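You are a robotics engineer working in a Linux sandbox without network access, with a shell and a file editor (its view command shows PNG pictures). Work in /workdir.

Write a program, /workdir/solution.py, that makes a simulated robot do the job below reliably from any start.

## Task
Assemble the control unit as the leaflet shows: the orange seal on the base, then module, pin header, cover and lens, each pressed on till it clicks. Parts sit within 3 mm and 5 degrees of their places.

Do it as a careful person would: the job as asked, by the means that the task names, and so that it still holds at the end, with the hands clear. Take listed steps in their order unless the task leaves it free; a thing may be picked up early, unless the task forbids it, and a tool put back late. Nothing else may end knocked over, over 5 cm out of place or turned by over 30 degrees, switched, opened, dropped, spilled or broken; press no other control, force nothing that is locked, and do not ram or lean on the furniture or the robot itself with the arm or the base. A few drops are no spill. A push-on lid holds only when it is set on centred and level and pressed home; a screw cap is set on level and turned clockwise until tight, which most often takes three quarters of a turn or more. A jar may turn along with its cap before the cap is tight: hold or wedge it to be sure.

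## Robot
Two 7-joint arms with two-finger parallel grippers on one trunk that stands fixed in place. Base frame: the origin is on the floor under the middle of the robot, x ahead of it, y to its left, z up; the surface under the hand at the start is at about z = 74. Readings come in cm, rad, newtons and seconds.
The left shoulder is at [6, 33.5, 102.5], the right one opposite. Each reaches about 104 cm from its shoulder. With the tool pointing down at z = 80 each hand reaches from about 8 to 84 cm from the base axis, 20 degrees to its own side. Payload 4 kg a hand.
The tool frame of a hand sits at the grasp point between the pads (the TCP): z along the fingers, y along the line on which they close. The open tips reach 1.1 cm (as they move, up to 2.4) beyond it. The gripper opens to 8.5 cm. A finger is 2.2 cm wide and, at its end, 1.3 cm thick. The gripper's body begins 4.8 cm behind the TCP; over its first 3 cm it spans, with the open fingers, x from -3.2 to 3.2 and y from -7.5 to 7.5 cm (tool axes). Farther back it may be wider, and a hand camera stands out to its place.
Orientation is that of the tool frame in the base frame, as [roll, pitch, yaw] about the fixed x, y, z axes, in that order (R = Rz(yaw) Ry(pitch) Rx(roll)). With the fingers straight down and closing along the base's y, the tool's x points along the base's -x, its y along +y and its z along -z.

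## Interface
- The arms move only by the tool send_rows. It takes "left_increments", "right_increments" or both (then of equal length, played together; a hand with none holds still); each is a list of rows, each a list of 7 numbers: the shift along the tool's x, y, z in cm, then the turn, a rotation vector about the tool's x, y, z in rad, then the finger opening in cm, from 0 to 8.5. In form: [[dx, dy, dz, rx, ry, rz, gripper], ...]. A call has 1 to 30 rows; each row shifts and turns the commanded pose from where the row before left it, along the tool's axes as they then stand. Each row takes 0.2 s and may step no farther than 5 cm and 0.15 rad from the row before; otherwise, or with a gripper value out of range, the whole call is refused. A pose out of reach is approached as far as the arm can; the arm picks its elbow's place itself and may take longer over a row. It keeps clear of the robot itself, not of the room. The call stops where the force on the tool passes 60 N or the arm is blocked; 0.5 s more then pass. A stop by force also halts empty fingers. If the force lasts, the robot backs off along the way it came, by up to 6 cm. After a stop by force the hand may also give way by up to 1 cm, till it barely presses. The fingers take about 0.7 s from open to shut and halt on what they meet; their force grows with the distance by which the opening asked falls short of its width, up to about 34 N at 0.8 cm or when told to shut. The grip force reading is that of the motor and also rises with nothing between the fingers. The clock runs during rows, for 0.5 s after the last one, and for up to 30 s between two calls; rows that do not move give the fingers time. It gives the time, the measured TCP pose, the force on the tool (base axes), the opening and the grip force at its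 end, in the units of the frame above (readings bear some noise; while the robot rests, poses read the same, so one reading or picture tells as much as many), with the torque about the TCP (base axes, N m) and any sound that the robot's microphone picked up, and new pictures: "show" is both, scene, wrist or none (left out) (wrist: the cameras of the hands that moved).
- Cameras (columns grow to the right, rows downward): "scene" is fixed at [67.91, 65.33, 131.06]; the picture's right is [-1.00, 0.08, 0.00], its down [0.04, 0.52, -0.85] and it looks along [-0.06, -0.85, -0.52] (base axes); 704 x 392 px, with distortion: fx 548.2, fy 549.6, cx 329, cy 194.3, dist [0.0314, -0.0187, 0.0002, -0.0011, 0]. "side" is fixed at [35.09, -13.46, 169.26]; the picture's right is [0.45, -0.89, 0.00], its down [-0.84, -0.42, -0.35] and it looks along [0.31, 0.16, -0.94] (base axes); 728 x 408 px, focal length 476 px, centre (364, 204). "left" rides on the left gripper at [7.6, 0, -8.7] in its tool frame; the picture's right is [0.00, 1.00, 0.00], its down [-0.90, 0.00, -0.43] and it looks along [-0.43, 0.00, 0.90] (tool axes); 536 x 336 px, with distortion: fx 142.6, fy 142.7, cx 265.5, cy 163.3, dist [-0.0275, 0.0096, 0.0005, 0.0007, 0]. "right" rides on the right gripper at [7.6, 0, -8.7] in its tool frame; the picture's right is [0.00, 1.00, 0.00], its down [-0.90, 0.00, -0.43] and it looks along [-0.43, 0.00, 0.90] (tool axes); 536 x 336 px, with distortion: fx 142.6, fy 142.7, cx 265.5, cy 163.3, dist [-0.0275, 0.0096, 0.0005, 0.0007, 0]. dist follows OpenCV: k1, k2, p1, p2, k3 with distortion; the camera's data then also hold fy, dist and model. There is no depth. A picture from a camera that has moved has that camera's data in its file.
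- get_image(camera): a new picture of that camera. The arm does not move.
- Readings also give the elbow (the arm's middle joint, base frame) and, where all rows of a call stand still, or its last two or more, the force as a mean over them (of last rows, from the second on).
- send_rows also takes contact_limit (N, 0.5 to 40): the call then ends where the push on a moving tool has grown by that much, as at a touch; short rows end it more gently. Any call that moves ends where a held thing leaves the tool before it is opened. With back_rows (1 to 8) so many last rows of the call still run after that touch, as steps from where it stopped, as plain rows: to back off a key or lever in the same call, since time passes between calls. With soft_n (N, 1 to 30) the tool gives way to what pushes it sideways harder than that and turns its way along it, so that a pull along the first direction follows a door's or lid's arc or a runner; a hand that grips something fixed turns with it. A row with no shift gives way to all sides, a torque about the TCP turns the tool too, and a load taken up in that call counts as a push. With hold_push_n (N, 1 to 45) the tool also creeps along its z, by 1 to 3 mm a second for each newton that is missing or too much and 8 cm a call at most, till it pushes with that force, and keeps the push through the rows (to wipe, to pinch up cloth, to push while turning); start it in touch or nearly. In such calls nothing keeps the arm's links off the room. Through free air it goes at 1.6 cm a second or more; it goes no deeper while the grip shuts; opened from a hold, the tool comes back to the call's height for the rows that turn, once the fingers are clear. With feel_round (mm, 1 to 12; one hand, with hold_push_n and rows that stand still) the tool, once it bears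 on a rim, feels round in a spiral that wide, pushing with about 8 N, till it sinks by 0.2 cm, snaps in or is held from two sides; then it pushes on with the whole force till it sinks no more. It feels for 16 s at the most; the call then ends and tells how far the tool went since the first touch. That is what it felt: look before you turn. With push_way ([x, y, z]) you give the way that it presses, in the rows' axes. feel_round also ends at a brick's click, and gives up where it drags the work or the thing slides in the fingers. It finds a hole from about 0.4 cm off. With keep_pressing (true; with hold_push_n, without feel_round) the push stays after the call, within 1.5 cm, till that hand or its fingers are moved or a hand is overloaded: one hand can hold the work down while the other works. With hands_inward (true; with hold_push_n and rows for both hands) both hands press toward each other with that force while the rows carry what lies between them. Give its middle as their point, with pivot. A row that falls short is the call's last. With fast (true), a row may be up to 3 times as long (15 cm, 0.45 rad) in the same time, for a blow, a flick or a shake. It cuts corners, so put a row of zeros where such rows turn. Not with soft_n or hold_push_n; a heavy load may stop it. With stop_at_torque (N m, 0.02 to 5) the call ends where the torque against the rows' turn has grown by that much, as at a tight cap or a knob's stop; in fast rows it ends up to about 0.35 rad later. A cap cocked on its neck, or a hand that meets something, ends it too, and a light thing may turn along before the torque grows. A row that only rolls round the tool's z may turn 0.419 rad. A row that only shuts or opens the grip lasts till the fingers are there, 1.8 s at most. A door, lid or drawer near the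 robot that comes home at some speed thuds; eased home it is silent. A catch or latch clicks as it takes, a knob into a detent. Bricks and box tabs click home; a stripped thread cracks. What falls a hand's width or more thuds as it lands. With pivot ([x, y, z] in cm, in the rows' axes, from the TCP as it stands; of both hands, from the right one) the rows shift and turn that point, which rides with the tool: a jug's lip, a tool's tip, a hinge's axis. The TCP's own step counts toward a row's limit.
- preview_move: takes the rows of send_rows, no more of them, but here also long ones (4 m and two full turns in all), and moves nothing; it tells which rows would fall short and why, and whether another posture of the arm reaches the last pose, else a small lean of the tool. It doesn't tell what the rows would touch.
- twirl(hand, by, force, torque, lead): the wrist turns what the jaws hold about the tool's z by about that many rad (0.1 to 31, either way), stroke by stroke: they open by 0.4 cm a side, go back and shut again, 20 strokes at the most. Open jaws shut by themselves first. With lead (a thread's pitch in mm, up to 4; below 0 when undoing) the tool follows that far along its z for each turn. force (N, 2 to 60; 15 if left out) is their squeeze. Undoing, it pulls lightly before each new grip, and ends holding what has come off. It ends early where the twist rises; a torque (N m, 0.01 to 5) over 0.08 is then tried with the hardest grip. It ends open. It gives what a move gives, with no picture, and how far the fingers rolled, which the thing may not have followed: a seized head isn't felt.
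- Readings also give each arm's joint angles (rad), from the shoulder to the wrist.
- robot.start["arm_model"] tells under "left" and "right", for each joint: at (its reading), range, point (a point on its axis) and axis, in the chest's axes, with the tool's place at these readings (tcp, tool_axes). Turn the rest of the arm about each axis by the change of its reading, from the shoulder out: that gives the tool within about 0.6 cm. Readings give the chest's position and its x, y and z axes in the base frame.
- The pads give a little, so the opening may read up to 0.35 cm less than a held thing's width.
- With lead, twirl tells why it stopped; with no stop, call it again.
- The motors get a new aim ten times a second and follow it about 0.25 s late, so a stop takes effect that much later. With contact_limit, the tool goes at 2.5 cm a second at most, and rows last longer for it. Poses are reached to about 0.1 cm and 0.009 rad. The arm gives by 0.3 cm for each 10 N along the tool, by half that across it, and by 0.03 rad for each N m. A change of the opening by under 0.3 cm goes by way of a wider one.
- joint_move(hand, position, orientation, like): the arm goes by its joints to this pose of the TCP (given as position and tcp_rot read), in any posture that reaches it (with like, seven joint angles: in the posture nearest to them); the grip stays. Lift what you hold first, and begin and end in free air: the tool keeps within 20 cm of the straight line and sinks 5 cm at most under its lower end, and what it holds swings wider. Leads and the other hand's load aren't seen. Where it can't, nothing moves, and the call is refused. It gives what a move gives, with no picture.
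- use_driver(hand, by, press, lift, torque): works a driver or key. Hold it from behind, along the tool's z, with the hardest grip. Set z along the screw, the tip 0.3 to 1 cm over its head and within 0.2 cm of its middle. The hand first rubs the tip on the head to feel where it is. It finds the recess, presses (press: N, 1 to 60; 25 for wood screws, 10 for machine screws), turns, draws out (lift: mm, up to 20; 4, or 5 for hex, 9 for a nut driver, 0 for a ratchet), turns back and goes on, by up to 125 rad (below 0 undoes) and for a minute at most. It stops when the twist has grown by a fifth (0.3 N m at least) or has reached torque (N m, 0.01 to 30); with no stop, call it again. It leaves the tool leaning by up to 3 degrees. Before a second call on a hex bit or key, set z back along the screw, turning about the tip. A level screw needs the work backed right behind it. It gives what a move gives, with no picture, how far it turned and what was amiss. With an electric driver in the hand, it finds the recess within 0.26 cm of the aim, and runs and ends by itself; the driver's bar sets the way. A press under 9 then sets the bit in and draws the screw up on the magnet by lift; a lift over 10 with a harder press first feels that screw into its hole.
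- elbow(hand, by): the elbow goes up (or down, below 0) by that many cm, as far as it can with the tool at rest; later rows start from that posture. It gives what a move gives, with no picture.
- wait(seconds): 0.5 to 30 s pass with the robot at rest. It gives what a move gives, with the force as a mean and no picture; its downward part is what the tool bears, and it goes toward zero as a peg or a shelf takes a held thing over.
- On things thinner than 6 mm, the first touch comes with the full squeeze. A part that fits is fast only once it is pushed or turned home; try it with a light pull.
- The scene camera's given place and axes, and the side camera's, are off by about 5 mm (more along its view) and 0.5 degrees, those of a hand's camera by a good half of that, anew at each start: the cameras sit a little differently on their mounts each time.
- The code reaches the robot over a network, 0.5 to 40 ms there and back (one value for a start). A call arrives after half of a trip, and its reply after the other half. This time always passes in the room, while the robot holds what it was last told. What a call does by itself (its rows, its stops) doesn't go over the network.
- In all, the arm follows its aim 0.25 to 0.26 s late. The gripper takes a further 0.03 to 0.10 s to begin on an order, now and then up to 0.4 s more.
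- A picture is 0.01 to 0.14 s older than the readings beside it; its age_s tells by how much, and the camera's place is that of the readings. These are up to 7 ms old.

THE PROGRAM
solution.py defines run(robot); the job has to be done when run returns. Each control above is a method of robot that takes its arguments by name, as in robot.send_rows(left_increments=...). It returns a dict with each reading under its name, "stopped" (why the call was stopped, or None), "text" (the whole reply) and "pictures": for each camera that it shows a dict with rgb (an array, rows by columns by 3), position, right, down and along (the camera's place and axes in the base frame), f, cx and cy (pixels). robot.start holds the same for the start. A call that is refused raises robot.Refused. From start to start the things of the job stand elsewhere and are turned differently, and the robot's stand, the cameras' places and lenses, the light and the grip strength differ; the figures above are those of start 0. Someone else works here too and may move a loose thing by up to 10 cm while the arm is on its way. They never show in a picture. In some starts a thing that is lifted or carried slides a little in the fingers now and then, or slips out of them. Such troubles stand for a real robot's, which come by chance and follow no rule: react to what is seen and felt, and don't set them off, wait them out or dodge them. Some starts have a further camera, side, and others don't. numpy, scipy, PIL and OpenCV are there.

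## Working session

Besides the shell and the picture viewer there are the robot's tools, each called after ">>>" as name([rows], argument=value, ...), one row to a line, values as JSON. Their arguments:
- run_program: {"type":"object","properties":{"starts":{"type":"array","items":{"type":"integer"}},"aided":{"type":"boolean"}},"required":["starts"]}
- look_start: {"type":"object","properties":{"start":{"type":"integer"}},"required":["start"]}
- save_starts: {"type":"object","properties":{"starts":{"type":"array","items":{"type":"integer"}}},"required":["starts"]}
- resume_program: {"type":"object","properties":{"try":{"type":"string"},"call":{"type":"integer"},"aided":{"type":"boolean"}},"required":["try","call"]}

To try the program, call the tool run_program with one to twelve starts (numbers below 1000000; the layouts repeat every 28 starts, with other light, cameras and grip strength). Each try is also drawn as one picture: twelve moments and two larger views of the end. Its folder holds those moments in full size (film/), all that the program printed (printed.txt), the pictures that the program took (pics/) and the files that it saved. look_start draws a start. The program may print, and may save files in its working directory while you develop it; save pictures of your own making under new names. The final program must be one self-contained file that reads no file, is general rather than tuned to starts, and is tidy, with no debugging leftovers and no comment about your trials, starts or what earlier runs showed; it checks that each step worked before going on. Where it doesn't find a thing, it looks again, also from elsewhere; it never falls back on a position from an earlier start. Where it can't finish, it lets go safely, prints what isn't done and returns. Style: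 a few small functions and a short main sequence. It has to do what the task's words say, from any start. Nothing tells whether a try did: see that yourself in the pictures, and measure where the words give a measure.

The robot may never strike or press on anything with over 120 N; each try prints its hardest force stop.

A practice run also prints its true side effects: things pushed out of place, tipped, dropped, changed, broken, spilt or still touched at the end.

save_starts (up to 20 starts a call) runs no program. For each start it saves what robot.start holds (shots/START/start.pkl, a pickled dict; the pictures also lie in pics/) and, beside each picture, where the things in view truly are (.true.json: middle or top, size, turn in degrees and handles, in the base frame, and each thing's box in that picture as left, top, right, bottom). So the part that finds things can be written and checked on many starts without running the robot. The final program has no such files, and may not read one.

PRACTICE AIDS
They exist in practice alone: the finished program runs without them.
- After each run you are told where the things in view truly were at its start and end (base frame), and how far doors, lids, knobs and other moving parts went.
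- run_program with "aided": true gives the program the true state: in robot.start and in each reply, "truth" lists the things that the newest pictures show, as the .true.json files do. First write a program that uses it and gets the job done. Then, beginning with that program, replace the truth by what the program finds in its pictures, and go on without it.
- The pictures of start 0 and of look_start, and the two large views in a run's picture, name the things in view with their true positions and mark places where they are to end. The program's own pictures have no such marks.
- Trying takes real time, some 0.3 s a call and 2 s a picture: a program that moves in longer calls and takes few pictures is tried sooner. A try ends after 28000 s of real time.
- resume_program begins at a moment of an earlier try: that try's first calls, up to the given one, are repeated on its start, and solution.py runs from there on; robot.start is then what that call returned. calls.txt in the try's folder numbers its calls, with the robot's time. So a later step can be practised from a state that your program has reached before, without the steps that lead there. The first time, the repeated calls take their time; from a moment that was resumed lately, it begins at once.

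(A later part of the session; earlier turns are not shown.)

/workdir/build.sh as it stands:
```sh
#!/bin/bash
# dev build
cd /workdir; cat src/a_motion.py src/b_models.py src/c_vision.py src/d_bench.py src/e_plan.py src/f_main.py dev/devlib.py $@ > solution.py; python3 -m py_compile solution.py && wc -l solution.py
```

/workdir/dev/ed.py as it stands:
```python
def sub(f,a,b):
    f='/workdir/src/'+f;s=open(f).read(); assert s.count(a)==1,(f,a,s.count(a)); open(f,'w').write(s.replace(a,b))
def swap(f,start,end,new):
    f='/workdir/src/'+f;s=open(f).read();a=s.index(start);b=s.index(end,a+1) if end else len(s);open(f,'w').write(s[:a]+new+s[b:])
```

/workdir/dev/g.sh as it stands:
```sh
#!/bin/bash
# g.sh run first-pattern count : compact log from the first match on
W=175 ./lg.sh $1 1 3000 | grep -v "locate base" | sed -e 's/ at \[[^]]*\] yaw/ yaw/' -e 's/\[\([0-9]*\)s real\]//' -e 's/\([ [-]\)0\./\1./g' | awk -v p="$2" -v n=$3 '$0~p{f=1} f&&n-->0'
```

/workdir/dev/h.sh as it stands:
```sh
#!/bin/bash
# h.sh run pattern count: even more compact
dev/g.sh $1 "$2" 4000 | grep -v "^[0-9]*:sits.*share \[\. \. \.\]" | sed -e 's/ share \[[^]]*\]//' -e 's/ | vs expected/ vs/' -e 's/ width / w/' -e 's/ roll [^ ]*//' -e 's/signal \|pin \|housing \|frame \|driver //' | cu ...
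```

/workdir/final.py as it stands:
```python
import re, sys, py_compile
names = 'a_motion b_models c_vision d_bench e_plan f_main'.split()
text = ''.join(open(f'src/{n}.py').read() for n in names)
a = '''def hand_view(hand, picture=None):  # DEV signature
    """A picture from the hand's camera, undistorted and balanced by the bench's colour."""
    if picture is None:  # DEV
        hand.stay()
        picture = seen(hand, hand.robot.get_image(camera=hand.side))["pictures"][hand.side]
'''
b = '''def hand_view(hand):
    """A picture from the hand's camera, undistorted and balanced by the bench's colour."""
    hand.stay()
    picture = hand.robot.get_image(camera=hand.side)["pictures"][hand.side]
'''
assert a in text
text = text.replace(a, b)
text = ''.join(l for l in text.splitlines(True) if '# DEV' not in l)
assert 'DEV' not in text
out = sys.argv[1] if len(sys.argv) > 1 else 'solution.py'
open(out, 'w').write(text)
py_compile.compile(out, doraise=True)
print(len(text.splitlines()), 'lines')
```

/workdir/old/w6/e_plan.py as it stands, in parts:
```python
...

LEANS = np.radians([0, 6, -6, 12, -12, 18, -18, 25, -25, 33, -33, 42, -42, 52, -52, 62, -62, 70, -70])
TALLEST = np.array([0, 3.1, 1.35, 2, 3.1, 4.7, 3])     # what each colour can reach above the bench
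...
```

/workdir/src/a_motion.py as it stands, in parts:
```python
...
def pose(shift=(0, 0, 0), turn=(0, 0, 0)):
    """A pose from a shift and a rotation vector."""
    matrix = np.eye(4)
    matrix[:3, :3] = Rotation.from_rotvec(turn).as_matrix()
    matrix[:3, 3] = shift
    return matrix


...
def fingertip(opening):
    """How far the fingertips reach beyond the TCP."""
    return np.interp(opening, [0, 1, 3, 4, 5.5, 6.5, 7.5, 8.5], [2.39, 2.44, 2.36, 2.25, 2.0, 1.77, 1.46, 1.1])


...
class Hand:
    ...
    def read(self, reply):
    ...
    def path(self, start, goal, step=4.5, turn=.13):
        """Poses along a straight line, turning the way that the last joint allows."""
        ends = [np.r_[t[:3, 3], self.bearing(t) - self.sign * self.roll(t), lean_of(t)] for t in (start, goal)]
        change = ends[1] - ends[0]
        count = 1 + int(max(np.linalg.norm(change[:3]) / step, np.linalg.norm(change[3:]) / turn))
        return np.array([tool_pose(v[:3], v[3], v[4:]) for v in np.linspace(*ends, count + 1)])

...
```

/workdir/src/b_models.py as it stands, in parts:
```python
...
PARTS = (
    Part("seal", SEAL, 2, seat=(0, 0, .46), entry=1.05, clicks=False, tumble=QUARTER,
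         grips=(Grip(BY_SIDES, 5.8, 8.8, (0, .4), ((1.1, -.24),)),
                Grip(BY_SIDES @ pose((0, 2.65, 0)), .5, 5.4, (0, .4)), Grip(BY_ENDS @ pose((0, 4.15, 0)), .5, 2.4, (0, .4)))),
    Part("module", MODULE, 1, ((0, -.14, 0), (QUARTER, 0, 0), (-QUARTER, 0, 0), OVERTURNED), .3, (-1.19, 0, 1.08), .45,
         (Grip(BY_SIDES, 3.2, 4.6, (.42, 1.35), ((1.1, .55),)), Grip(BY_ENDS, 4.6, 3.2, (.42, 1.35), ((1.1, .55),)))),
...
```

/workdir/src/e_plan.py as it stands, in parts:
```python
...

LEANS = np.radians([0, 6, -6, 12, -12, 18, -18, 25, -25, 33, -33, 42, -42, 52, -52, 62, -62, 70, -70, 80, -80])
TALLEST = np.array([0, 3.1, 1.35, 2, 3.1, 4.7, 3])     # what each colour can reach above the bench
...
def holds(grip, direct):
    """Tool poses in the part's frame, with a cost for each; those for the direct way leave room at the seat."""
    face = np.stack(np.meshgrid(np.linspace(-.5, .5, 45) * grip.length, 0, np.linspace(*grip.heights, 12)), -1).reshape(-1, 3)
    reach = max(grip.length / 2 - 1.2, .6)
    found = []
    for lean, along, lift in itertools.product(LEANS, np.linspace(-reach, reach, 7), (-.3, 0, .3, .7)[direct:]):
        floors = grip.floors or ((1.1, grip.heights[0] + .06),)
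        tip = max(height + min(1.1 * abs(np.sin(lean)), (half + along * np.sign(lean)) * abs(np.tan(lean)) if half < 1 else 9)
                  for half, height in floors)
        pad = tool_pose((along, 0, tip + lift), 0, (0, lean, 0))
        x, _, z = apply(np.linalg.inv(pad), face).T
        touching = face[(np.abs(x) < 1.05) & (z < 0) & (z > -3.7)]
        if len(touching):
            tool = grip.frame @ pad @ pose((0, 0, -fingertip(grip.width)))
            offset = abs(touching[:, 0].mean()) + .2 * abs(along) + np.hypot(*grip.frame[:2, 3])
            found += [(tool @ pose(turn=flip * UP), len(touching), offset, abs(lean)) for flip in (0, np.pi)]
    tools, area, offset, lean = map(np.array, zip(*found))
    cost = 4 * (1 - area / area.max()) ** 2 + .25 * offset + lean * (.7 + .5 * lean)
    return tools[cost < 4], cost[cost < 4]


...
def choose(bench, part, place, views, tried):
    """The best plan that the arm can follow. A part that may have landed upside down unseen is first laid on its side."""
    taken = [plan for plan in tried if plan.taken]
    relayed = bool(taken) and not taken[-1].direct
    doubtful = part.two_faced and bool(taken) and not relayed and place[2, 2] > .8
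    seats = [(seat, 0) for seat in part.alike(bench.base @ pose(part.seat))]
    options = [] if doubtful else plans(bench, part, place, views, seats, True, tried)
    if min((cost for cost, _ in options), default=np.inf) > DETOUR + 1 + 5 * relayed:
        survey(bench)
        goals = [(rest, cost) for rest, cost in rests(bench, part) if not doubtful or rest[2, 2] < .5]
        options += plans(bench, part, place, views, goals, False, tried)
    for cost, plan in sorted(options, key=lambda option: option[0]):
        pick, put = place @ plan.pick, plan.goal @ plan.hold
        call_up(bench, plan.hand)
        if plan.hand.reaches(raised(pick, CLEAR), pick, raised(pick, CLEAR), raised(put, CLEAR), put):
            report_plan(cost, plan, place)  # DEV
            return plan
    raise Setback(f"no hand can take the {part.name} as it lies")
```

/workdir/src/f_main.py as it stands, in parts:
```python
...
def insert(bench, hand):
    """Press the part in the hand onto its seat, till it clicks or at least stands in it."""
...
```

```bash
cd /workdir; for s in 11 14 15; do echo "== $s"; python3 dev/brief.py 024_start$s | grep lens; done; W=150 dev/h.sh 024_start15 'lens' 70
```

```text
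== 11
lens c1.52 l w1.3 L25/65 RELAY p3
lens c7.27 l w1.3 L25/65 RELAY <fingers missed lens>
lens c7.16 l w1.3 L25/65 RELAY <fingers missed lens>
lens c7.16 l w1.3 L25/65 RELAY <fingers missed lens>
lens c7.16 l w1.3 L25/65 RELAY p3
lens c1.97 r w1.3 L10/80 | 1,1 s-0 t0 y4 p3 | 0,-1 s1 t0 y4 p1 | -1,-1 s0 t0 y4 p3 <lens does not go home>
lens c7.27 l w1.3 L25/65 RELAY p0
lens c1.97 l w1.3 L7/80 | 1,1 s2 t3 y11 p2 | 1,1 s1 t3 y11 p2 | 1,1 s2 t3 y11 p2 <lens does not go home>
lens c7.16 l w1.3 L25/65 RELAY p1
lens c1.62 l w1.3 L15/70 | 1,1 s1 t5 y-4 p1 | 1,1 s2 t5 y-5 p1 sits [.01 .02 .24] [. . -1.9] SNAP p2
== 14
lens c1.52 l w1.3 L25/65 RELAY p1
lens c3.25 r w1.3 L66/25 RELAY <something is in way to lens>
lens c1.97 r w1.3 L9/80 | 2,-1 s0 t2 y-2 p1 | 2,-0 s0 t1 y-2 p2 | 2,-1 s-0 t2 y-2 p2 <lens does not go home>
lens c7.16 r w1.3 L25/65 RELAY p2
lens c.11 r w1.3 L0/0 | -1,-1 s-0 t163 y-10 p4 | -1,-2 s-1 t169 y-11 p4 sits [-.05 .01 .44] [-. . -.7] p6 p-0
lens c7.16 r w1.3 L25/65 RELAY p1
lens c1.97 l w1.3 L10/80 | 0,-1 s0 t0 y6 p2 | 1,-2 s0 t0 y6 p2 | 0,-1 s-0 t0 y5 p1 <lens does not go home>
lens c7.16 r w1.3 L25/65 RELAY p1
lens c1.62 r w1.3 L15/70 | -1,-1 s0 t6 y2 p1 | 0,0 s-1 t6 y2 p2 sits [.04 -.03 .27] [-. -. -.2] SNAP p2
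== 15
lens c1.52 l w1.3 L25/65 RELAY <lens slip>
lens c2.71 r w1.3 L65/25 RELAY <something is in way to lens>
lens c2.05 r w1.3 L8/80 | -1,-1 s0 t3 y-4 p3 | -0,-1 s0 t3 y-4 p2 | -0,0 s0 t3 y-4 p2 <lens does not go home>
lens c2.16 l w1.3 L10/80 | -0,0 s0 t0 y-4 p2 | -1,-1 s0 t0 y-3 p2 | -2,-1 s0 t1 y-3 p2 <lens does not go home>
lens c2.13 l w1.3 L10/80 | 0,-1 s0 t1 y-7 p2 | 1,-1 s0 t0 y-7 p2 | 3,-3 s1 t1 y-6 p1 <lens does not go home>
lens c7.27 l w1.3 L25/65 RELAY p2
lens c.11 l w1.3 L0/0 | -1,-1 s-0 t180 y-9 p5 | -0,-1 s-0 t180 y-9 p5 | 0,-2 s-0 t179 y-9 p5 sits [.09 .07 .35] [-. . 1.2] p5 p-0
lens c7.27 l w1.3 L25/65 RELAY p0
lens c2.67 r w1.3 L17/80 <lens slip> sits [.05 .06 .1] [1. -.6 .3] p1 SNAP p-0
lens c2.05 r w1.3 L10/80 | 0,-1 s1 t1 y-4 p1 | -0,-0 s4 t3 y-4 p2 | 1,-0 s4 t2 y-4 p3 <lens does not go home>
lens c7.27 l w1.3 L25/65 RELAY <lens slip>
52:locate lens r #49 yaw 16 tilt .1 | err [.12 -.02 .] yaw 2 true tilt 0
53:PLAN lens cost 1.52 left w1.3 hold [-1.43 . 2.94] lean 25/65 direct False 
54:SCENARIO relay lens
55:hover lens l #59 yaw 16 tilt .6 | err [.1 .09 .07] yaw 2 true tilt 0
56: took 1.28 [-.04 .01 .03] [.2 .8 -.4] 11.2
57: > left 565s [60.05 6.21 77.11] row 9: the held thing left the tool
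58:SETBACK the lens has slipped out of the fingers
59: moved lens [57.3, -15.2, 74.8] -> [59.9, 4.4, 74.6] -179.0 90
60:locate lens l #62 yaw 54 tilt 88.3 | err [.08 .07 .01] yaw -7 true tilt 90
61:PLAN lens cost 2.71 right w1.3 hold [-1.43 . -1.11] lean 65/25 direct False 
62:SCENARIO relay lens
63:hover lens r #72 yaw 54 tilt 89.5 | err [.07 -.01 .06] yaw -7 true tilt 90
64: > right 650s [60.09 .16 78.62] row 7: touch
65: > right 655s [60.16 -1.18 78.71] row 4: touch
66:SETBACK something is in the way to the lens
67:SCENARIO done
68:locate lens l #75 yaw 48 tilt 87.1 | err [.05 .09 .04] yaw -13 true tilt 90
69:PLAN lens cost 2.05 right w1.3 hold [1.99 . 1.9] lean 8/80 direct True 
70:hover lens r #79 yaw 49 tilt 86.9 | err [.08 . -.] yaw -12 true tilt 90
71: took 1.28 [-.04 -.05 .01] [-1.1 .3 -.4] 11.6
73: truly off [-.1 -.07] slid .00 tilt 3 yaw -4
74: > right 744s [57.09 -4.69 80.23] row 2: touch
75: pushed [1.07 -. -.27] .7 0 row 2: touch
77: truly off [-.03 -.14] slid .03 tilt 3 yaw -4
78: > right 763s [57.15 -4.79 80.23] row 4: touch
79: pushed [1.09 .04 -.15] .2 0 row 4: touch
81: truly off [-.03 .] slid .03 tilt 3 yaw -4
82: > right 781s [57.09 -4.77 80.26] row 3: touch
83: pushed [1.11 .04 -.21] .8 0 row 3: touch
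84:SETBACK the lens does not go home
85: > right 790s [62.59 -2.91 79.2] row 10: touch
86: unwound [42.07 -54.99 92.97] [-.593, .394, -.056, 1.766, .023, .983, 2.531]
87: unwound [42.03 -55.01 92.96] [-.616, .396, -.084, 1.763, .033, .988, 2.52]
88: moved lens [58.5, -6.1, 79.5] -> [63.5, -2.8, 74.7] 160.0 90
91:locate lens r #91 yaw -106 tilt 88.7 | err [.06 -.03 -.17] yaw 4 true tilt 90
92:PLAN lens cost 2.16 left w1.3 hold [1.99 . 1.9] lean 10/80 direct True 
93:hover lens l #95 yaw -91 tilt 89.6 | err [.02 .05 -.13] yaw -11 true tilt 90
94: took 1.25 [-.14 .01 .05] [-1.4 1.7 6.7] 10.9
96: truly off [-.03 .] slid .02 tilt 0 yaw -4
97: > left 924s [57.98 -4.19 80.26] row 5: touch
98: pushed [1.21 .03 -.23] 1.5 3 row 5: touch
100: truly off [-.1 -.07] slid .05 tilt 0 yaw -3
101: > left 939s [58.13 -4.12 80.24] row 4: touch
102: pushed [1.19 -.1 -.24] 1.8 3 row 4: touch
104: truly off [-.17 -.14] slid .04 tilt 1 yaw -3
105: > left 959s [58.07 -4.21 80.22] row 4: touch
106: pushed [1.18 -.01 -.2] 2.5 3 row 4: touch
107:SETBACK the lens does not go home
108: > left 964s [55.15 6.63 81.25] row 7: the held thing left the tool
109: moved lens [58.7, -6.1, 79.5] -> [54.8, 8.5, 74.7] -161.0 90
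112:locate lens l #107 yaw -75 tilt 88.6 | err [.04 .05 -.15] yaw -4 true tilt 90
113:PLAN lens cost 2.13 left w1.3 hold [1.99 . 1.9] lean 10/80 direct True 
114:hover lens l #108 yaw -74 tilt 89.8 | err [.04 .03 -.1] yaw -3 true tilt 90
115: took 1.28 [-.04 -.02 .02] [-.3 -.4 -1.] 11.3
117: truly off [.05 -.07] slid .01 tilt 1 yaw -7
118: > left 1049s [58.06 -4.12 80.23] row 3: touch
119: pushed [1.07 -.04 -.25] -.1 3 row 3: touch
121: truly off [.12 -.14] slid .02 tilt 0 yaw -7
122: > left 1065s [58.05 -4.14 80.24] row 3: touch
123: pushed [1.08 -.01 -.24] 1.0 3 row 3: touch
125: truly off [.26 -.28] slid .08 tilt 1 yaw -6
126: > left 1084s [58.06 -4.22 80.25] row 5: touch
127: pushed [1.11 -.01 -.14] 1.2 3 row 5: touch
128:SETBACK the lens does not go home
129: > left 1090s [61.57 2.33 77.77] row 12: touch
130: moved lens [58.5, -5.8, 79.5] -> [62.0, .6, 74.8] -106.0 0
133:locate lens l #120 yaw 14 tilt .1 | err [.06 .07 -.09] yaw -0 true tilt 0
134:PLAN lens cost 7.27 left w1.3 hold [-1.43 . 2.94] lean 25/65 direct False 
135:hover lens l #127 yaw 14 tilt .7 | err [.08 .07 .06] yaw 0 true tilt 0
136: took 1.30 [-.03 -.01 -.04] [-.4 .6 -.4] 12.4
```

```bash
cd /workdir && W=150 dev/h.sh 024_start11 'lens\|took\|touch' 200 | awk -F: '$1>45' | head -60; python3 - <<'E'
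import sys; sys.path.insert(0,'dev')
import numpy as np
exec(''.join(open(f'src/{n}.py').read() for n in 'a_motion b_models c_vision d_bench e_plan'.split()))
np.set_printoptions(precision=2,suppress=True)
t,c=holds(PARTS[4].grips[0],False)
for T,k in zip(t[::2],c[::2]):
    tip=(T@pose((0,0,fingertip(1.34))))[:3,3]
    if abs(np.degrees(np.arccos(-T[2,2]))-25)<1 and T[0,2]>0: print(T[:3,3],tip,round(k,2))
E
```

```text
46:SCENARIO relay lens
47:hover lens l #52 yaw 15 tilt .2 | err [-.08 .05 .09] yaw -12 true tilt 0
48: took 1.28 [-.04 .02 .07] [. .3 .7] 13.9
49: pushed [.63 .07 -.31] 1.1 3 None
50: moved lens [64.1, 15.5, 74.8] -> [56.3, -5.8, 74.8] 79.0 180
51:locate lens r #55 yaw 0 tilt .2 | err [-.02 .1 -.15] yaw 11 true tilt 180
52:SCENARIO no plan
53:SCENARIO done
54:locate lens r #64 yaw 15 tilt .1 | err [.01 .07 -.16] yaw -4 true tilt 180
55:PLAN lens cost 7.27 left w1.3 hold [-1.43 . 2.94] lean 25/65 direct False 
56:hover lens l #74 yaw 15 tilt .3 | err [-.05 -. -.13] yaw -4 true tilt 180
57: took .99 [-.06 -.05 -.12] [.7 -.1 2.2] 4.0
58:SETBACK the fingers missed the lens
59: moved lens [56.3, -5.8, 74.8] -> [55.5, -6.1, 74.8] 76.0 180
62:locate lens r #80 yaw 18 tilt .2 | err [.01 .07 -.16] yaw 2 true tilt 180
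63:PLAN lens cost 7.16 left w1.3 hold [-1.43 . 2.94] lean 25/65 direct False 
64:hover lens l #90 yaw 18 tilt .3 | err [-.02 -.02 -.09] yaw 2 true tilt 180
65: took 1.00 [.03 -.04 -.12] [-.5 .4 1.4] 13.7
66:SETBACK the fingers missed the lens
67: > left 800s [53.82 -6.66 77.47] row 3: the held thing left the tool
70:locate lens r #96 yaw 0 tilt .1 | err [-.01 .12 -.2] yaw 9 true tilt 180
71:PLAN lens cost 7.16 left w1.3 hold [-1.43 . 2.94] lean 25/65 direct False 
72:hover lens l #106 yaw 0 tilt .4 | err [-.04 .02 -.12] yaw 9 true tilt 180
73: > left 924s [54.6 -7.58 77.17] row 3: the held thing left the tool
74: took .71 [.03 -.04 -.26] [-.6 -.1 .3] .1
75:SETBACK the fingers missed the lens
78:locate lens r #112 yaw 1 tilt .1 | err [-.06 .08 -.14] yaw 7 true tilt 180
79:PLAN lens cost 7.16 left w1.3 hold [-1.43 . 2.94] lean 25/65 direct False 
80:hover lens l #122 yaw 1 tilt .1 | err [-.1 . -.13] yaw 7 true tilt 180
81: took 1.25 [-.04 -.02 -.09] [-.2 .3 -.9] 10.8
82: pushed [.55 .03 -.34] 1.1 3 None
83: moved lens [55.5, -6.1, 74.8] -> [61.8, -3.8, 74.7] 96.0 90
86:locate lens r #128 yaw -2 tilt 87.8 | err [.01 .11 -.02] yaw -8 true tilt 90
87:PLAN lens cost 1.97 right w1.3 hold [1.99 . 1.9] lean 10/80 direct True 
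88:hover lens r #129 yaw -5 tilt 89.5 | err [.01 .1 -.06] yaw -11 true tilt 90
89: took 1.29 [.13 .13 -.01] [1.2 1. 3.2] 13.4
91: truly off [.13 .1] slid -.00 tilt 0 yaw 4
92: > right 1143s [59.93 3.66 80.23] row 5: touch
93: pushed [.89 .06 -.27] 1.0 0 row 5: touch
95: truly off [.02 -.09] slid .09 tilt 0 yaw 4
96: pushed [.92 .01 -.11] 7.6 0 None
98: truly off [-.08 -.09] slid .05 tilt 0 yaw 4
99: > right 1183s [59.91 3.64 80.25] row 4: touch
100: pushed [.9 .07 -.32] .7 0 row 4: touch
101:SETBACK the lens does not go home
102: > right 1192s [51.05 -1.64 77.79] row 13: touch
103: unwound [41.98 -54.99 92.95] [-.581, .394, -.04, 1.766, .016, .984, 2.539]
104: unwound [42. -55. 92.98] [-.581, .394, -.038, 1.765, .014, .986, 2.541]
105: moved lens [62.2, 3.9, 79.5] -> [52.7, -2.7, 74.8] 99.0 0
108:locate lens r #141 yaw 3 tilt .1 | err [.03 .08 .06] yaw -6 true tilt 0
109:PLAN lens cost 7.27 left w1.3 hold [-1.43 . 2.94] lean 25/65 direct False 
110:hover lens l #151 yaw 3 tilt .3 | err [-.03 -.03 .08] yaw -6 true tilt 0
111: took 1.29 [-.03 .06 -.1] [.3 -.2 .3] 13.9
112: > left 1377s [58.13 -4.72 76.15] row 4: touch
113: pushed [.05 -.02 -.01] .8 3 row 4: touch
114: moved lens [52.7, -2.7, 74.8] -> [59.9, -3.4, 74.6] -54.0 90
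117:locate lens r #157 yaw -154 tilt 87.3 | err [-.05 .03 .] yaw -10 true tilt 90
118:PLAN lens cost 1.97 left w1.3 hold [1.99 . 1.9] lean 7/80 direct True 
119:hover lens l #161 yaw -153 tilt 86.9 | err [-.09 -.08 .05] yaw -9 true tilt 90
120: took 1.29 [.02 -.07 -.04] [.6 -.1 -.4] 13.9
[-1.63  0.    3.02] [-0.6   0.    0.82] 2.75
[-1.43  0.    2.94] [-0.4   0.    0.74] 1.52
[-1.43  0.    3.24] [-0.4   0.    1.04] 3.91
[-1.23  0.    2.85] [-0.2   0.    0.65] 0.7
[-1.23  0.    3.15] [-0.2   0.    0.95] 2.24
[-1.03  0.    2.76] [0.   0.   0.56] 0.4
[-1.03  0.    3.06] [0.   0.   0.86] 1.16
[-1.03  0.    3.36] [0.   0.   1.16] 3.26
[-0.83  0.    2.76] [0.2  0.   0.56] 0.41
[-0.83  0.    3.06] [0.2  0.   0.86] 0.77
[-0.83  0.    3.36] [0.2  0.   1.16] 2.45
[-0.63  0.    2.76] [0.4  0.   0.56] 0.42
[-0.63  0.    3.06] [0.4  0.   0.86] 0.55
[-0.63  0.    3.36] [0.4  0.   1.16] 1.8
[-0.43  0.    2.76] [0.6  0.   0.56] 0.43
[-0.43  0.    3.06] [0.6  0.   0.86] 0.44
[-0.43  0.    3.36] [0.6  0.   1.16] 1.28awk: warning: escape sequence `\|' treated as plain `|'
```

```bash
cd /workdir && python3 - <<'E'
import sys; sys.path.insert(0,'dev')
from ed import *
sub('e_plan.py',', 70, -70, 80, -80])',', 70, -70])')
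sub('e_plan.py','(-.3, 0, .3, .7)[direct:]','(-.5, -.25, 0, .3, .7)[2 * direct:]')
sub('e_plan.py','''    doubtful = part.two_faced and bool(taken) and not relayed and place[2, 2] > .8
''','''    stood_up = not taken or relayed and taken[-1].goal[2, 2] > .8
    doubtful = part.two_faced and place[2, 2] > .8 and not stood_up
''')
E
python3 final.py && cp solution.py old/tidy1.py
```

```text
1198 lines
```

>>> run_program(starts=[1000,1001,1002,1003,1004,1005,1006,1007,1008,1009,1010,1011])

```text
start 1000: the program ran to its end; ended at 512 s after 343 calls; force stops 0; side effects: none; picture: runs/025_start1000/film.png
truly, at the start (base frame, cm): housing base middle [61.6, -2.6, 74.7], turned 168.0 degrees; frame seal middle [48.6, -4.7, 74.2], turned -104.0 degrees; driver module middle [76.8, -7.1, 74.8], turned -76.0 degrees; pin header middle [54.7, 5.9, 75.8], turned 141.0 degrees; housing cover middle [60.7, -15.0, 75.5], turned -39.0 degrees; signal lens middle [58.9, -29.0, 74.8], turned -116.0 degrees; seal rest middle [56.5, 13.0, 74.5], turned -90.0 degrees; lens stand middle [69.5, -24.0, 74.6], turned -90.0 degrees; header stand middle [68.5, 14.0, 74.6], turned -90.0 degrees
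truly, at the end (base frame, cm): housing base middle [61.1, -2.8, 74.7], turned 168.0 degrees; frame seal middle [61.2, -2.9, 74.7], turned -12.0 degrees; driver module middle [62.3, -3.0, 76.0], turned 169.0 degrees; pin header middle [58.5, -2.3, 76.8], turned 168.0 degrees; housing cover middle [61.1, -2.8, 76.4], turned 168.0 degrees; signal lens middle [62.6, -3.1, 78.2], turned 48.0 degrees
The control unit is assembled.

start 1001: the program ran to its end; ended at 709 s after 464 calls; force stops 0; side effects: none; picture: runs/025_start1001/film.png
truly, at the start (base frame, cm): housing base middle [53.3, -9.3, 74.7], turned -107.0 degrees; frame seal middle [58.8, 5.5, 74.2], turned 145.0 degrees; driver module middle [78.4, -4.0, 74.8], turned -114.0 degrees; pin header middle [67.8, 30.3, 75.8], turned -161.0 degrees; housing cover middle [66.3, -15.6, 75.5], turned -100.0 degrees; signal lens middle [70.0, 2.2, 74.8], turned 82.0 degrees; seal rest middle [61.5, 18.0, 74.5], turned -90.0 degrees; lens stand middle [74.5, -19.0, 74.6], turned -90.0 degrees
truly, at the end (base frame, cm): housing base middle [53.3, -9.9, 74.7], turned -106.0 degrees; frame seal middle [53.4, -9.9, 74.7], turned 74.0 degrees; driver module middle [53.6, -8.7, 76.0], turned -106.0 degrees; pin header middle [52.6, -12.5, 76.8], turned 74.0 degrees; housing cover middle [53.3, -9.9, 76.4], turned -106.0 degrees; signal lens middle [53.7, -8.4, 78.2], turned -24.0 degrees
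Trying again: the header has slipped out of the fingers.
The control unit is assembled.

start 1002: the program ran to its end; ended at 469 s after 298 calls; force stops 0; side effects: none; picture: runs/025_start1002/film.png
truly, at the start (base frame, cm): housing base middle [63.5, 1.8, 74.7], turned 176.0 degrees; frame seal middle [62.5, 21.0, 74.7], turned 117.0 degrees; driver module middle [73.3, -11.5, 74.8], turned -74.0 degrees; pin header middle [78.6, 32.3, 75.8], turned 179.0 degrees; housing cover middle [67.4, -22.1, 75.5], turned 162.0 degrees; signal lens middle [68.4, -4.5, 74.8], turned 42.0 degrees; seal rest middle [64.3, 14.2, 74.5], turned -71.0 degrees; header stand middle [78.5, 14.0, 74.6], turned -90.0 degrees; lens stand middle [79.5, -24.0, 74.6], turned -90.0 degrees
truly, at the end (base frame, cm): housing base middle [63.8, 2.2, 74.7], turned 176.0 degrees; frame seal middle [63.8, 2.2, 74.7], turned 175.0 degrees; driver module middle [65.0, 2.1, 76.0], turned 176.0 degrees; pin header middle [61.1, 2.4, 76.8], turned 176.0 degrees; housing cover middle [63.8, 2.2, 76.4], turned 176.0 degrees; signal lens middle [65.3, 2.1, 78.2], turned 116.0 degrees
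The control unit is assembled.

start 1003: the program ran to its end; ended at 550 s after 361 calls; force stops 0; side effects: none; picture: runs/025_start1003/film.png
truly, at the start (base frame, cm): housing base middle [66.9, -15.5, 74.7], turned 80.0 degrees; frame seal middle [77.8, 36.2, 74.2], turned -172.0 degrees; driver module middle [58.5, 11.4, 74.8], turned -178.0 degrees; pin header middle [82.8, -0.2, 75.8], turned -152.0 degrees; housing cover middle [61.7, 2.6, 75.5], turned 32.0 degrees; signal lens middle [75.4, -22.5, 74.8], turned 12.0 degrees; seal rest middle [66.5, 23.0, 74.5], turned -90.0 degrees
truly, at the end (base frame, cm): housing base middle [66.6, -15.6, 74.7], turned 80.0 degrees; frame seal middle [66.6, -15.5, 74.7], turned 80.0 degrees; driver module middle [66.4, -16.8, 76.0], turned 79.0 degrees; pin header middle [67.1, -12.9, 76.8], turned -100.0 degrees; housing cover middle [66.6, -15.6, 76.4], turned 80.0 degrees; signal lens middle [66.4, -17.0, 78.2], turned -44.0 degrees; seal rest middle [66.5, 23.0, 74.5], turned -90.0 degrees
The control unit is assembled.

start 1004: the program ran to its end; ended at 726 s after 502 calls; force stops 0; side effects: none; picture: runs/025_start1004/film.png
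truly, at the start (base frame, cm): housing base middle [61.6, -21.9, 74.7], turned -86.0 degrees; frame seal middle [54.2, 2.2, 74.2], turned -43.0 degrees; driver module middle [47.7, 23.7, 75.2], turned 134.0 degrees; pin header middle [66.1, 15.9, 76.4], turned -87.0 degrees; housing cover middle [67.8, -0.9, 75.5], turned 33.0 degrees; signal lens middle [64.2, -10.6, 74.8], turned -60.0 degrees; seal rest middle [52.4, 25.3, 74.5], turned -121.0 degrees; header stand middle [68.3, 14.8, 74.6], turned -121.0 degrees; lens stand middle [69.5, -14.0, 74.6], turned -90.0 degrees
truly, at the end (base frame, cm): housing base middle [61.4, -21.8, 74.7], turned -86.0 degrees; frame seal middle [61.5, -21.8, 74.7], turned 94.0 degrees; driver module middle [61.4, -20.6, 76.0], turned -86.0 degrees; pin header middle [61.6, -24.5, 76.8], turned -86.0 degrees; housing cover middle [61.4, -21.8, 76.4], turned -86.0 degrees; signal lens middle [61.3, -20.3, 78.2], turned -145.0 degrees; seal rest middle [52.4, 25.3, 74.5], turned -121.0 degrees
Trying again: the seal has slipped out of the fingers.
Trying again: the seal has slipped out of the fingers.
Trying again: the seal has slipped out of the fingers.
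Trying again: the module has slipped out of the fingers.
The control unit is assembled.

start 1005: the program ran to its end; ended at 467 s after 303 calls; force stops 0; side effects: none; picture: runs/025_start1005/film.png
truly, at the start (base frame, cm): housing base middle [56.1, -8.8, 74.7], turned -84.0 degrees; frame seal middle [65.9, 11.5, 74.2], turned 87.0 degrees; driver module middle [62.6, 35.5, 74.8], turned -158.0 degrees; pin header middle [58.3, 5.7, 75.8], turned -64.0 degrees; housing cover middle [63.8, -23.5, 75.5], turned 96.0 degrees; signal lens middle [74.6, 8.4, 74.8], turned -176.0 degrees; seal rest middle [61.5, 23.0, 74.5], turned -90.0 degrees; lens stand middle [74.5, -14.0, 74.6], turned -90.0 degrees; header stand middle [73.5, 24.0, 74.6], turned -90.0 degrees
truly, at the end (base frame, cm): housing base middle [56.6, -8.7, 74.7], turned -84.0 degrees; frame seal middle [56.6, -8.6, 74.7], turned 96.0 degrees; driver module middle [56.5, -7.5, 76.0], turned -84.0 degrees; pin header middle [56.9, -11.3, 76.8], turned 96.0 degrees; housing cover middle [56.6, -8.7, 76.4], turned -85.0 degrees; signal lens middle [56.5, -7.2, 78.2], turned 9.0 degrees; seal rest middle [61.5, 23.0, 74.5], turned -90.0 degrees
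The control unit is assembled.

start 1006: the program ran to its end; ended at 639 s after 414 calls; force stops 0; side effects: none; picture: runs/025_start1006/film.png
truly, at the start (base frame, cm): housing base middle [73.5, -13.8, 74.7], turned 33.0 degrees; frame seal middle [65.8, 31.2, 74.2], turned 139.0 degrees; driver module middle [56.3, 1.4, 74.8], turned -131.0 degrees; pin header middle [82.0, 5.7, 75.8], turned 143.0 degrees; housing cover middle [64.0, -32.7, 75.5], turned -94.0 degrees; signal lens middle [75.9, -5.0, 74.8], turned -84.0 degrees; seal rest middle [61.5, 13.0, 74.5], turned -90.0 degrees; header stand middle [73.5, 14.0, 74.6], turned -90.0 degrees; lens stand middle [74.5, -24.0, 74.6], turned -90.0 degrees
truly, at the end (base frame, cm): housing base middle [73.9, -13.7, 74.7], turned 32.0 degrees; frame seal middle [73.9, -13.8, 74.7], turned -148.0 degrees; driver module middle [72.9, -14.4, 76.0], turned 32.0 degrees; pin header middle [76.2, -12.3, 76.8], turned 32.0 degrees; housing cover middle [73.9, -13.7, 76.4], turned 32.0 degrees; signal lens middle [72.7, -14.5, 78.2], turned -158.0 degrees
The control unit is assembled.

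start 1007: the program ran to its end; ended at 490 s after 330 calls; force stops 0; side effects: none; picture: runs/025_start1007/film.png
truly, at the start (base frame, cm): housing base middle [47.0, -24.6, 74.7], turned 177.0 degrees; frame seal middle [48.0, 12.0, 75.0], turned 78.0 degrees; driver module middle [71.0, 22.4, 74.8], turned 53.0 degrees; pin header middle [60.6, -15.7, 75.8], turned 46.0 degrees; housing cover middle [44.8, -11.9, 75.5], turned 147.0 degrees; signal lens middle [66.6, -2.5, 74.8], turned 168.0 degrees; seal rest middle [51.5, 13.0, 74.5], turned -90.0 degrees; header stand middle [63.5, 14.0, 74.6], turned -90.0 degrees; lens stand middle [64.5, -24.0, 74.6], turned -90.0 degrees
truly, at the end (base frame, cm): housing base middle [47.3, -24.6, 74.7], turned 178.0 degrees; frame seal middle [47.3, -24.6, 74.7], turned -3.0 degrees; driver module middle [48.5, -24.6, 76.0], turned 178.0 degrees; pin header middle [44.6, -24.5, 76.8], turned -2.0 degrees; housing cover middle [47.3, -24.6, 76.4], turned 178.0 degrees; signal lens middle [48.8, -24.6, 78.2], turned 105.0 degrees; lens stand middle [64.5, -24.0, 74.6], turned -90.0 degrees
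The control unit is assembled.

start 1008: the program ran to its end; ended at 515 s after 342 calls; force stops 0; side effects: none; picture: runs/025_start1008/film.png
truly, at the start (base frame, cm): housing base middle [56.0, -11.0, 74.7], turned -93.0 degrees; frame seal middle [50.5, 2.8, 74.2], turned 130.0 degrees; driver module middle [65.2, 2.8, 74.8], turned 156.0 degrees; pin header middle [60.0, 15.6, 76.8], turned 126.0 degrees; housing cover middle [71.9, -7.7, 75.5], turned 113.0 degrees; signal lens middle [49.1, -7.5, 74.8], turned -137.0 degrees; seal rest middle [56.5, 13.0, 74.5], turned -90.0 degrees; header stand middle [68.5, 14.0, 74.6], turned -90.0 degrees; lens stand middle [69.5, -24.0, 74.6], turned -90.0 degrees
truly, at the end (base frame, cm): housing base middle [55.8, -11.0, 74.7], turned -94.0 degrees; frame seal middle [55.8, -11.0, 74.7], turned 86.0 degrees; driver module middle [55.9, -9.8, 76.0], turned -95.0 degrees; pin header middle [55.6, -13.6, 76.8], turned -93.0 degrees; housing cover middle [55.8, -11.0, 76.4], turned -94.0 degrees; signal lens middle [55.9, -9.5, 78.2], turned 117.0 degrees
The control unit is assembled.

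start 1009: the program ran to its end; ended at 465 s after 316 calls; force stops 0; side effects: none; picture: runs/025_start1009/film.png
truly, at the start (base frame, cm): housing base middle [56.8, -9.0, 74.7], turned -112.0 degrees; frame seal middle [59.3, 22.5, 74.9], turned -87.0 degrees; driver module middle [63.3, 4.7, 74.8], turned -54.0 degrees; pin header middle [73.2, 2.5, 75.8], turned -35.0 degrees; housing cover middle [48.2, 7.1, 75.5], turned -139.0 degrees; signal lens middle [68.4, -5.3, 74.8], turned 40.0 degrees; seal rest middle [55.7, 24.7, 74.5], turned -96.0 degrees; header stand middle [68.5, 24.0, 74.6], turned -90.0 degrees; lens stand middle [69.5, -14.0, 74.6], turned -90.0 degrees
truly, at the end (base frame, cm): housing base middle [57.3, -8.8, 74.7], turned -112.0 degrees; frame seal middle [57.4, -8.8, 74.7], turned -112.0 degrees; driver module middle [57.8, -7.7, 76.0], turned -112.0 degrees; pin header middle [56.3, -11.3, 76.8], turned -113.0 degrees; housing cover middle [57.3, -8.8, 76.4], turned -113.0 degrees; signal lens middle [57.9, -7.4, 78.2], turned -11.0 degrees; seal rest middle [55.7, 24.7, 74.5], turned -96.0 degrees; brass stem middle [68.5, -85.5, 77.3], turned -90.0 degrees; header stand middle [68.5, 24.0, 74.6], turned -90.0 degrees
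The control unit is assembled.

start 1010: the program ran to its end; ended at 507 s after 339 calls; force stops 0; side effects: none; picture: runs/025_start1010/film.png
truly, at the start (base frame, cm): housing base middle [48.8, 6.2, 74.7], turned 42.0 degrees; frame seal middle [67.8, 26.2, 74.5], turned 86.0 degrees; driver module middle [65.3, 16.2, 75.0], turned -89.0 degrees; pin header middle [53.9, -9.1, 75.8], turned -119.0 degrees; housing cover middle [67.6, -30.9, 75.5], turned 52.0 degrees; signal lens middle [66.3, -12.0, 74.8], turned -106.0 degrees; lens stand middle [64.5, -19.0, 74.6], turned -90.0 degrees; seal rest middle [51.5, 18.0, 74.5], turned -90.0 degrees; header stand middle [62.1, 24.3, 74.6], turned -81.0 degrees
truly, at the end (base frame, cm): housing base middle [49.0, 6.0, 74.7], turned 43.0 degrees; frame seal middle [49.0, 6.1, 74.7], turned -137.0 degrees; driver module middle [48.1, 5.2, 76.0], turned 43.0 degrees; pin header middle [51.0, 7.9, 76.8], turned -137.0 degrees; housing cover middle [49.0, 6.0, 76.4], turned 43.0 degrees; signal lens middle [47.9, 5.0, 78.2], turned -78.0 degrees; header stand middle [62.1, 24.3, 74.6], turned -81.0 degrees; seal rest middle [51.5, 18.0, 74.5], turned -90.0 degrees
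The control unit is assembled.

start 1011: the program ran to its end; ended at 1695 s after 1069 calls; force stops 0; side effects: none; picture: runs/025_start1011/film.png
truly, at the start (base frame, cm): housing base middle [45.8, -23.9, 74.7], turned 1.0 degrees; frame seal middle [49.8, 25.7, 74.2], turned 60.0 degrees; driver module middle [49.0, 2.2, 74.8], turned -27.0 degrees; pin header middle [50.4, -4.5, 75.8], turned -6.0 degrees; housing cover middle [57.8, -11.4, 75.5], turned 158.0 degrees; signal lens middle [69.7, -25.7, 74.8], turned 97.0 degrees; lens stand middle [64.5, -24.0, 74.6], turned -90.0 degrees
truly, at the end (base frame, cm): housing base middle [46.0, -23.6, 74.7], turned 0.0 degrees; frame seal middle [45.9, -23.7, 74.7], turned 0.0 degrees; driver module middle [44.8, -23.6, 76.0], turned 0.0 degrees; pin header middle [48.7, -23.6, 76.8], turned 0.0 degrees; housing cover middle [46.0, -23.6, 76.4], turned 0.0 degrees; signal lens middle [44.5, -23.6, 78.2], turned 96.0 degrees; lens stand middle [64.5, -24.0, 74.6], turned -90.0 degrees
Trying again: the seal has slipped out of the fingers.
Trying again: the fingers missed the seal.
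Trying again: the fingers missed the seal.
Trying again: the fingers missed the seal.
Trying again: something is in the way to the seal.
Trying again: something is in the way to the seal.
Trying again: the module has slipped out of the fingers.
Trying again: the lens has slipped out of the fingers.
Trying again: the lens has slipped out of the fingers.
The control unit is assembled.
```

```bash
cd /workdir && ls runs/025_start1011 runs/025_start1011/film | head -40; tail -c 600 runs/025_start1011/calls.txt; ls runs/025_start1011/pics | tail -3
```

```text
runs/025_start1011:
calls.txt
film
film.png
pics
printed.txt
solution.py

runs/025_start1011/film:
00_0s.png
01_66s.png
02_105s.png
03_176s.png
04_261s.png
05_404s.png
06_558s.png
07_819s.png
08_960s.png
09_1186s.png
10_1386s.png
11_1695s.png
1045 1660.3 s send_rows
1046 1661.0 s send_rows
1047 1661.7 s send_rows
1048 1663.4 s send_rows
1049 1664.8 s send_rows
1050 1669.3 s send_rows
1051 1670.0 s send_rows
1052 1670.0 s get_image
1053 1673.8 s send_rows
1054 1674.8 s send_rows
1055 1675.5 s send_rows
1056 1676.2 s send_rows
1057 1677.1 s send_rows
1058 1677.8 s send_rows
1059 1678.7 s send_rows
1060 1679.8 s send_rows
1061 1681.1 s send_rows
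1062 1682.2 s send_rows
1063 1683.7 s send_rows
1064 1685.2 s send_rows
1065 1686.7 s send_rows
1066 1687.6 s send_rows
1067 1689.5 s send_rows
1068 1694.5 s send_rows
1069 1695.4 s send_rows
996_left.png
999_left.json
999_left.png
```

View /workdir/runs/025_start1011/film.png

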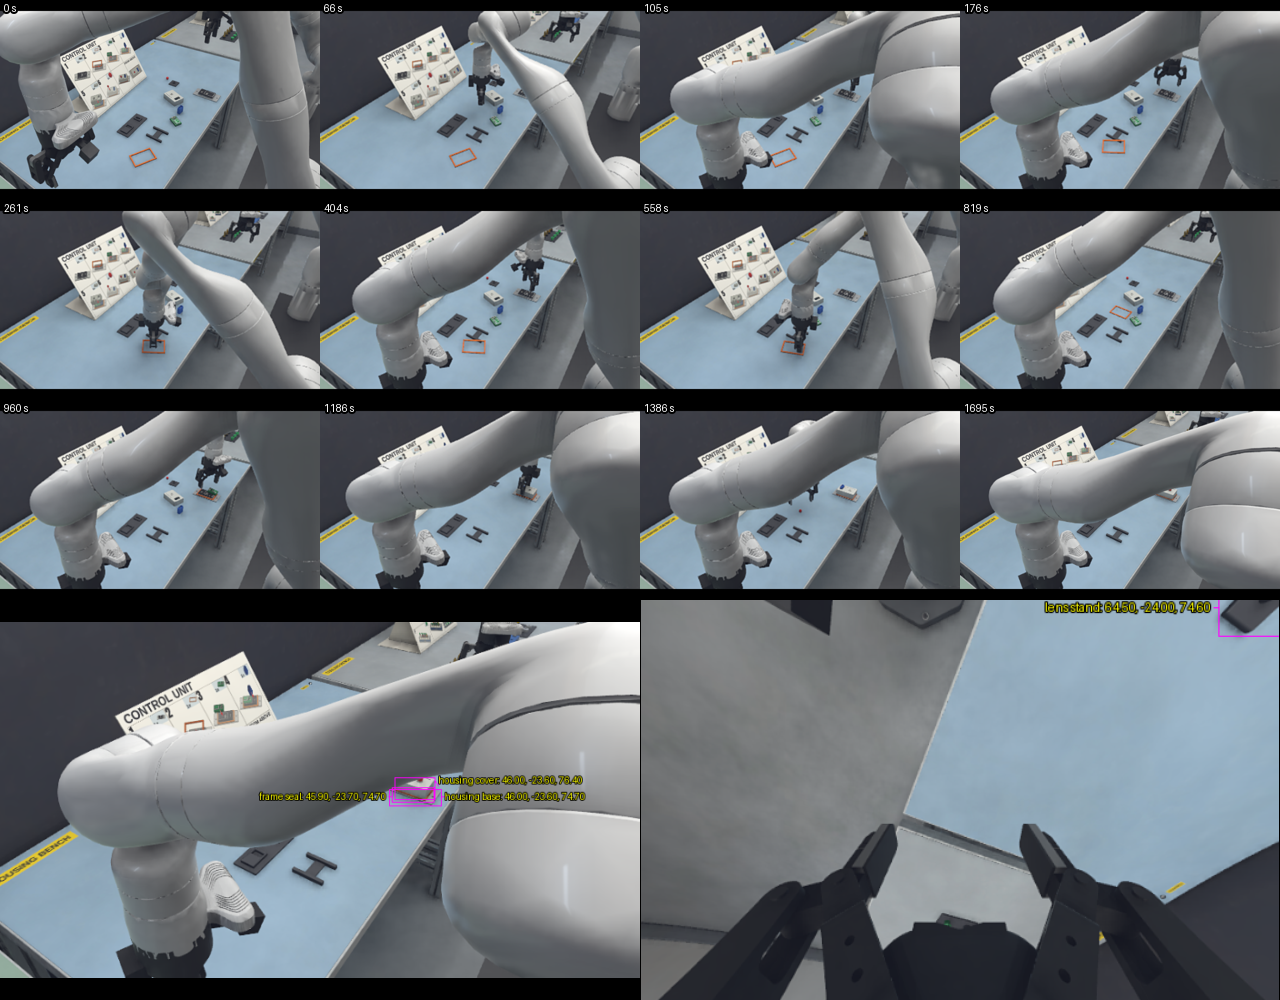

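```bash
cd /workdir && ./build.sh
```

```text
1278 solution.py
```

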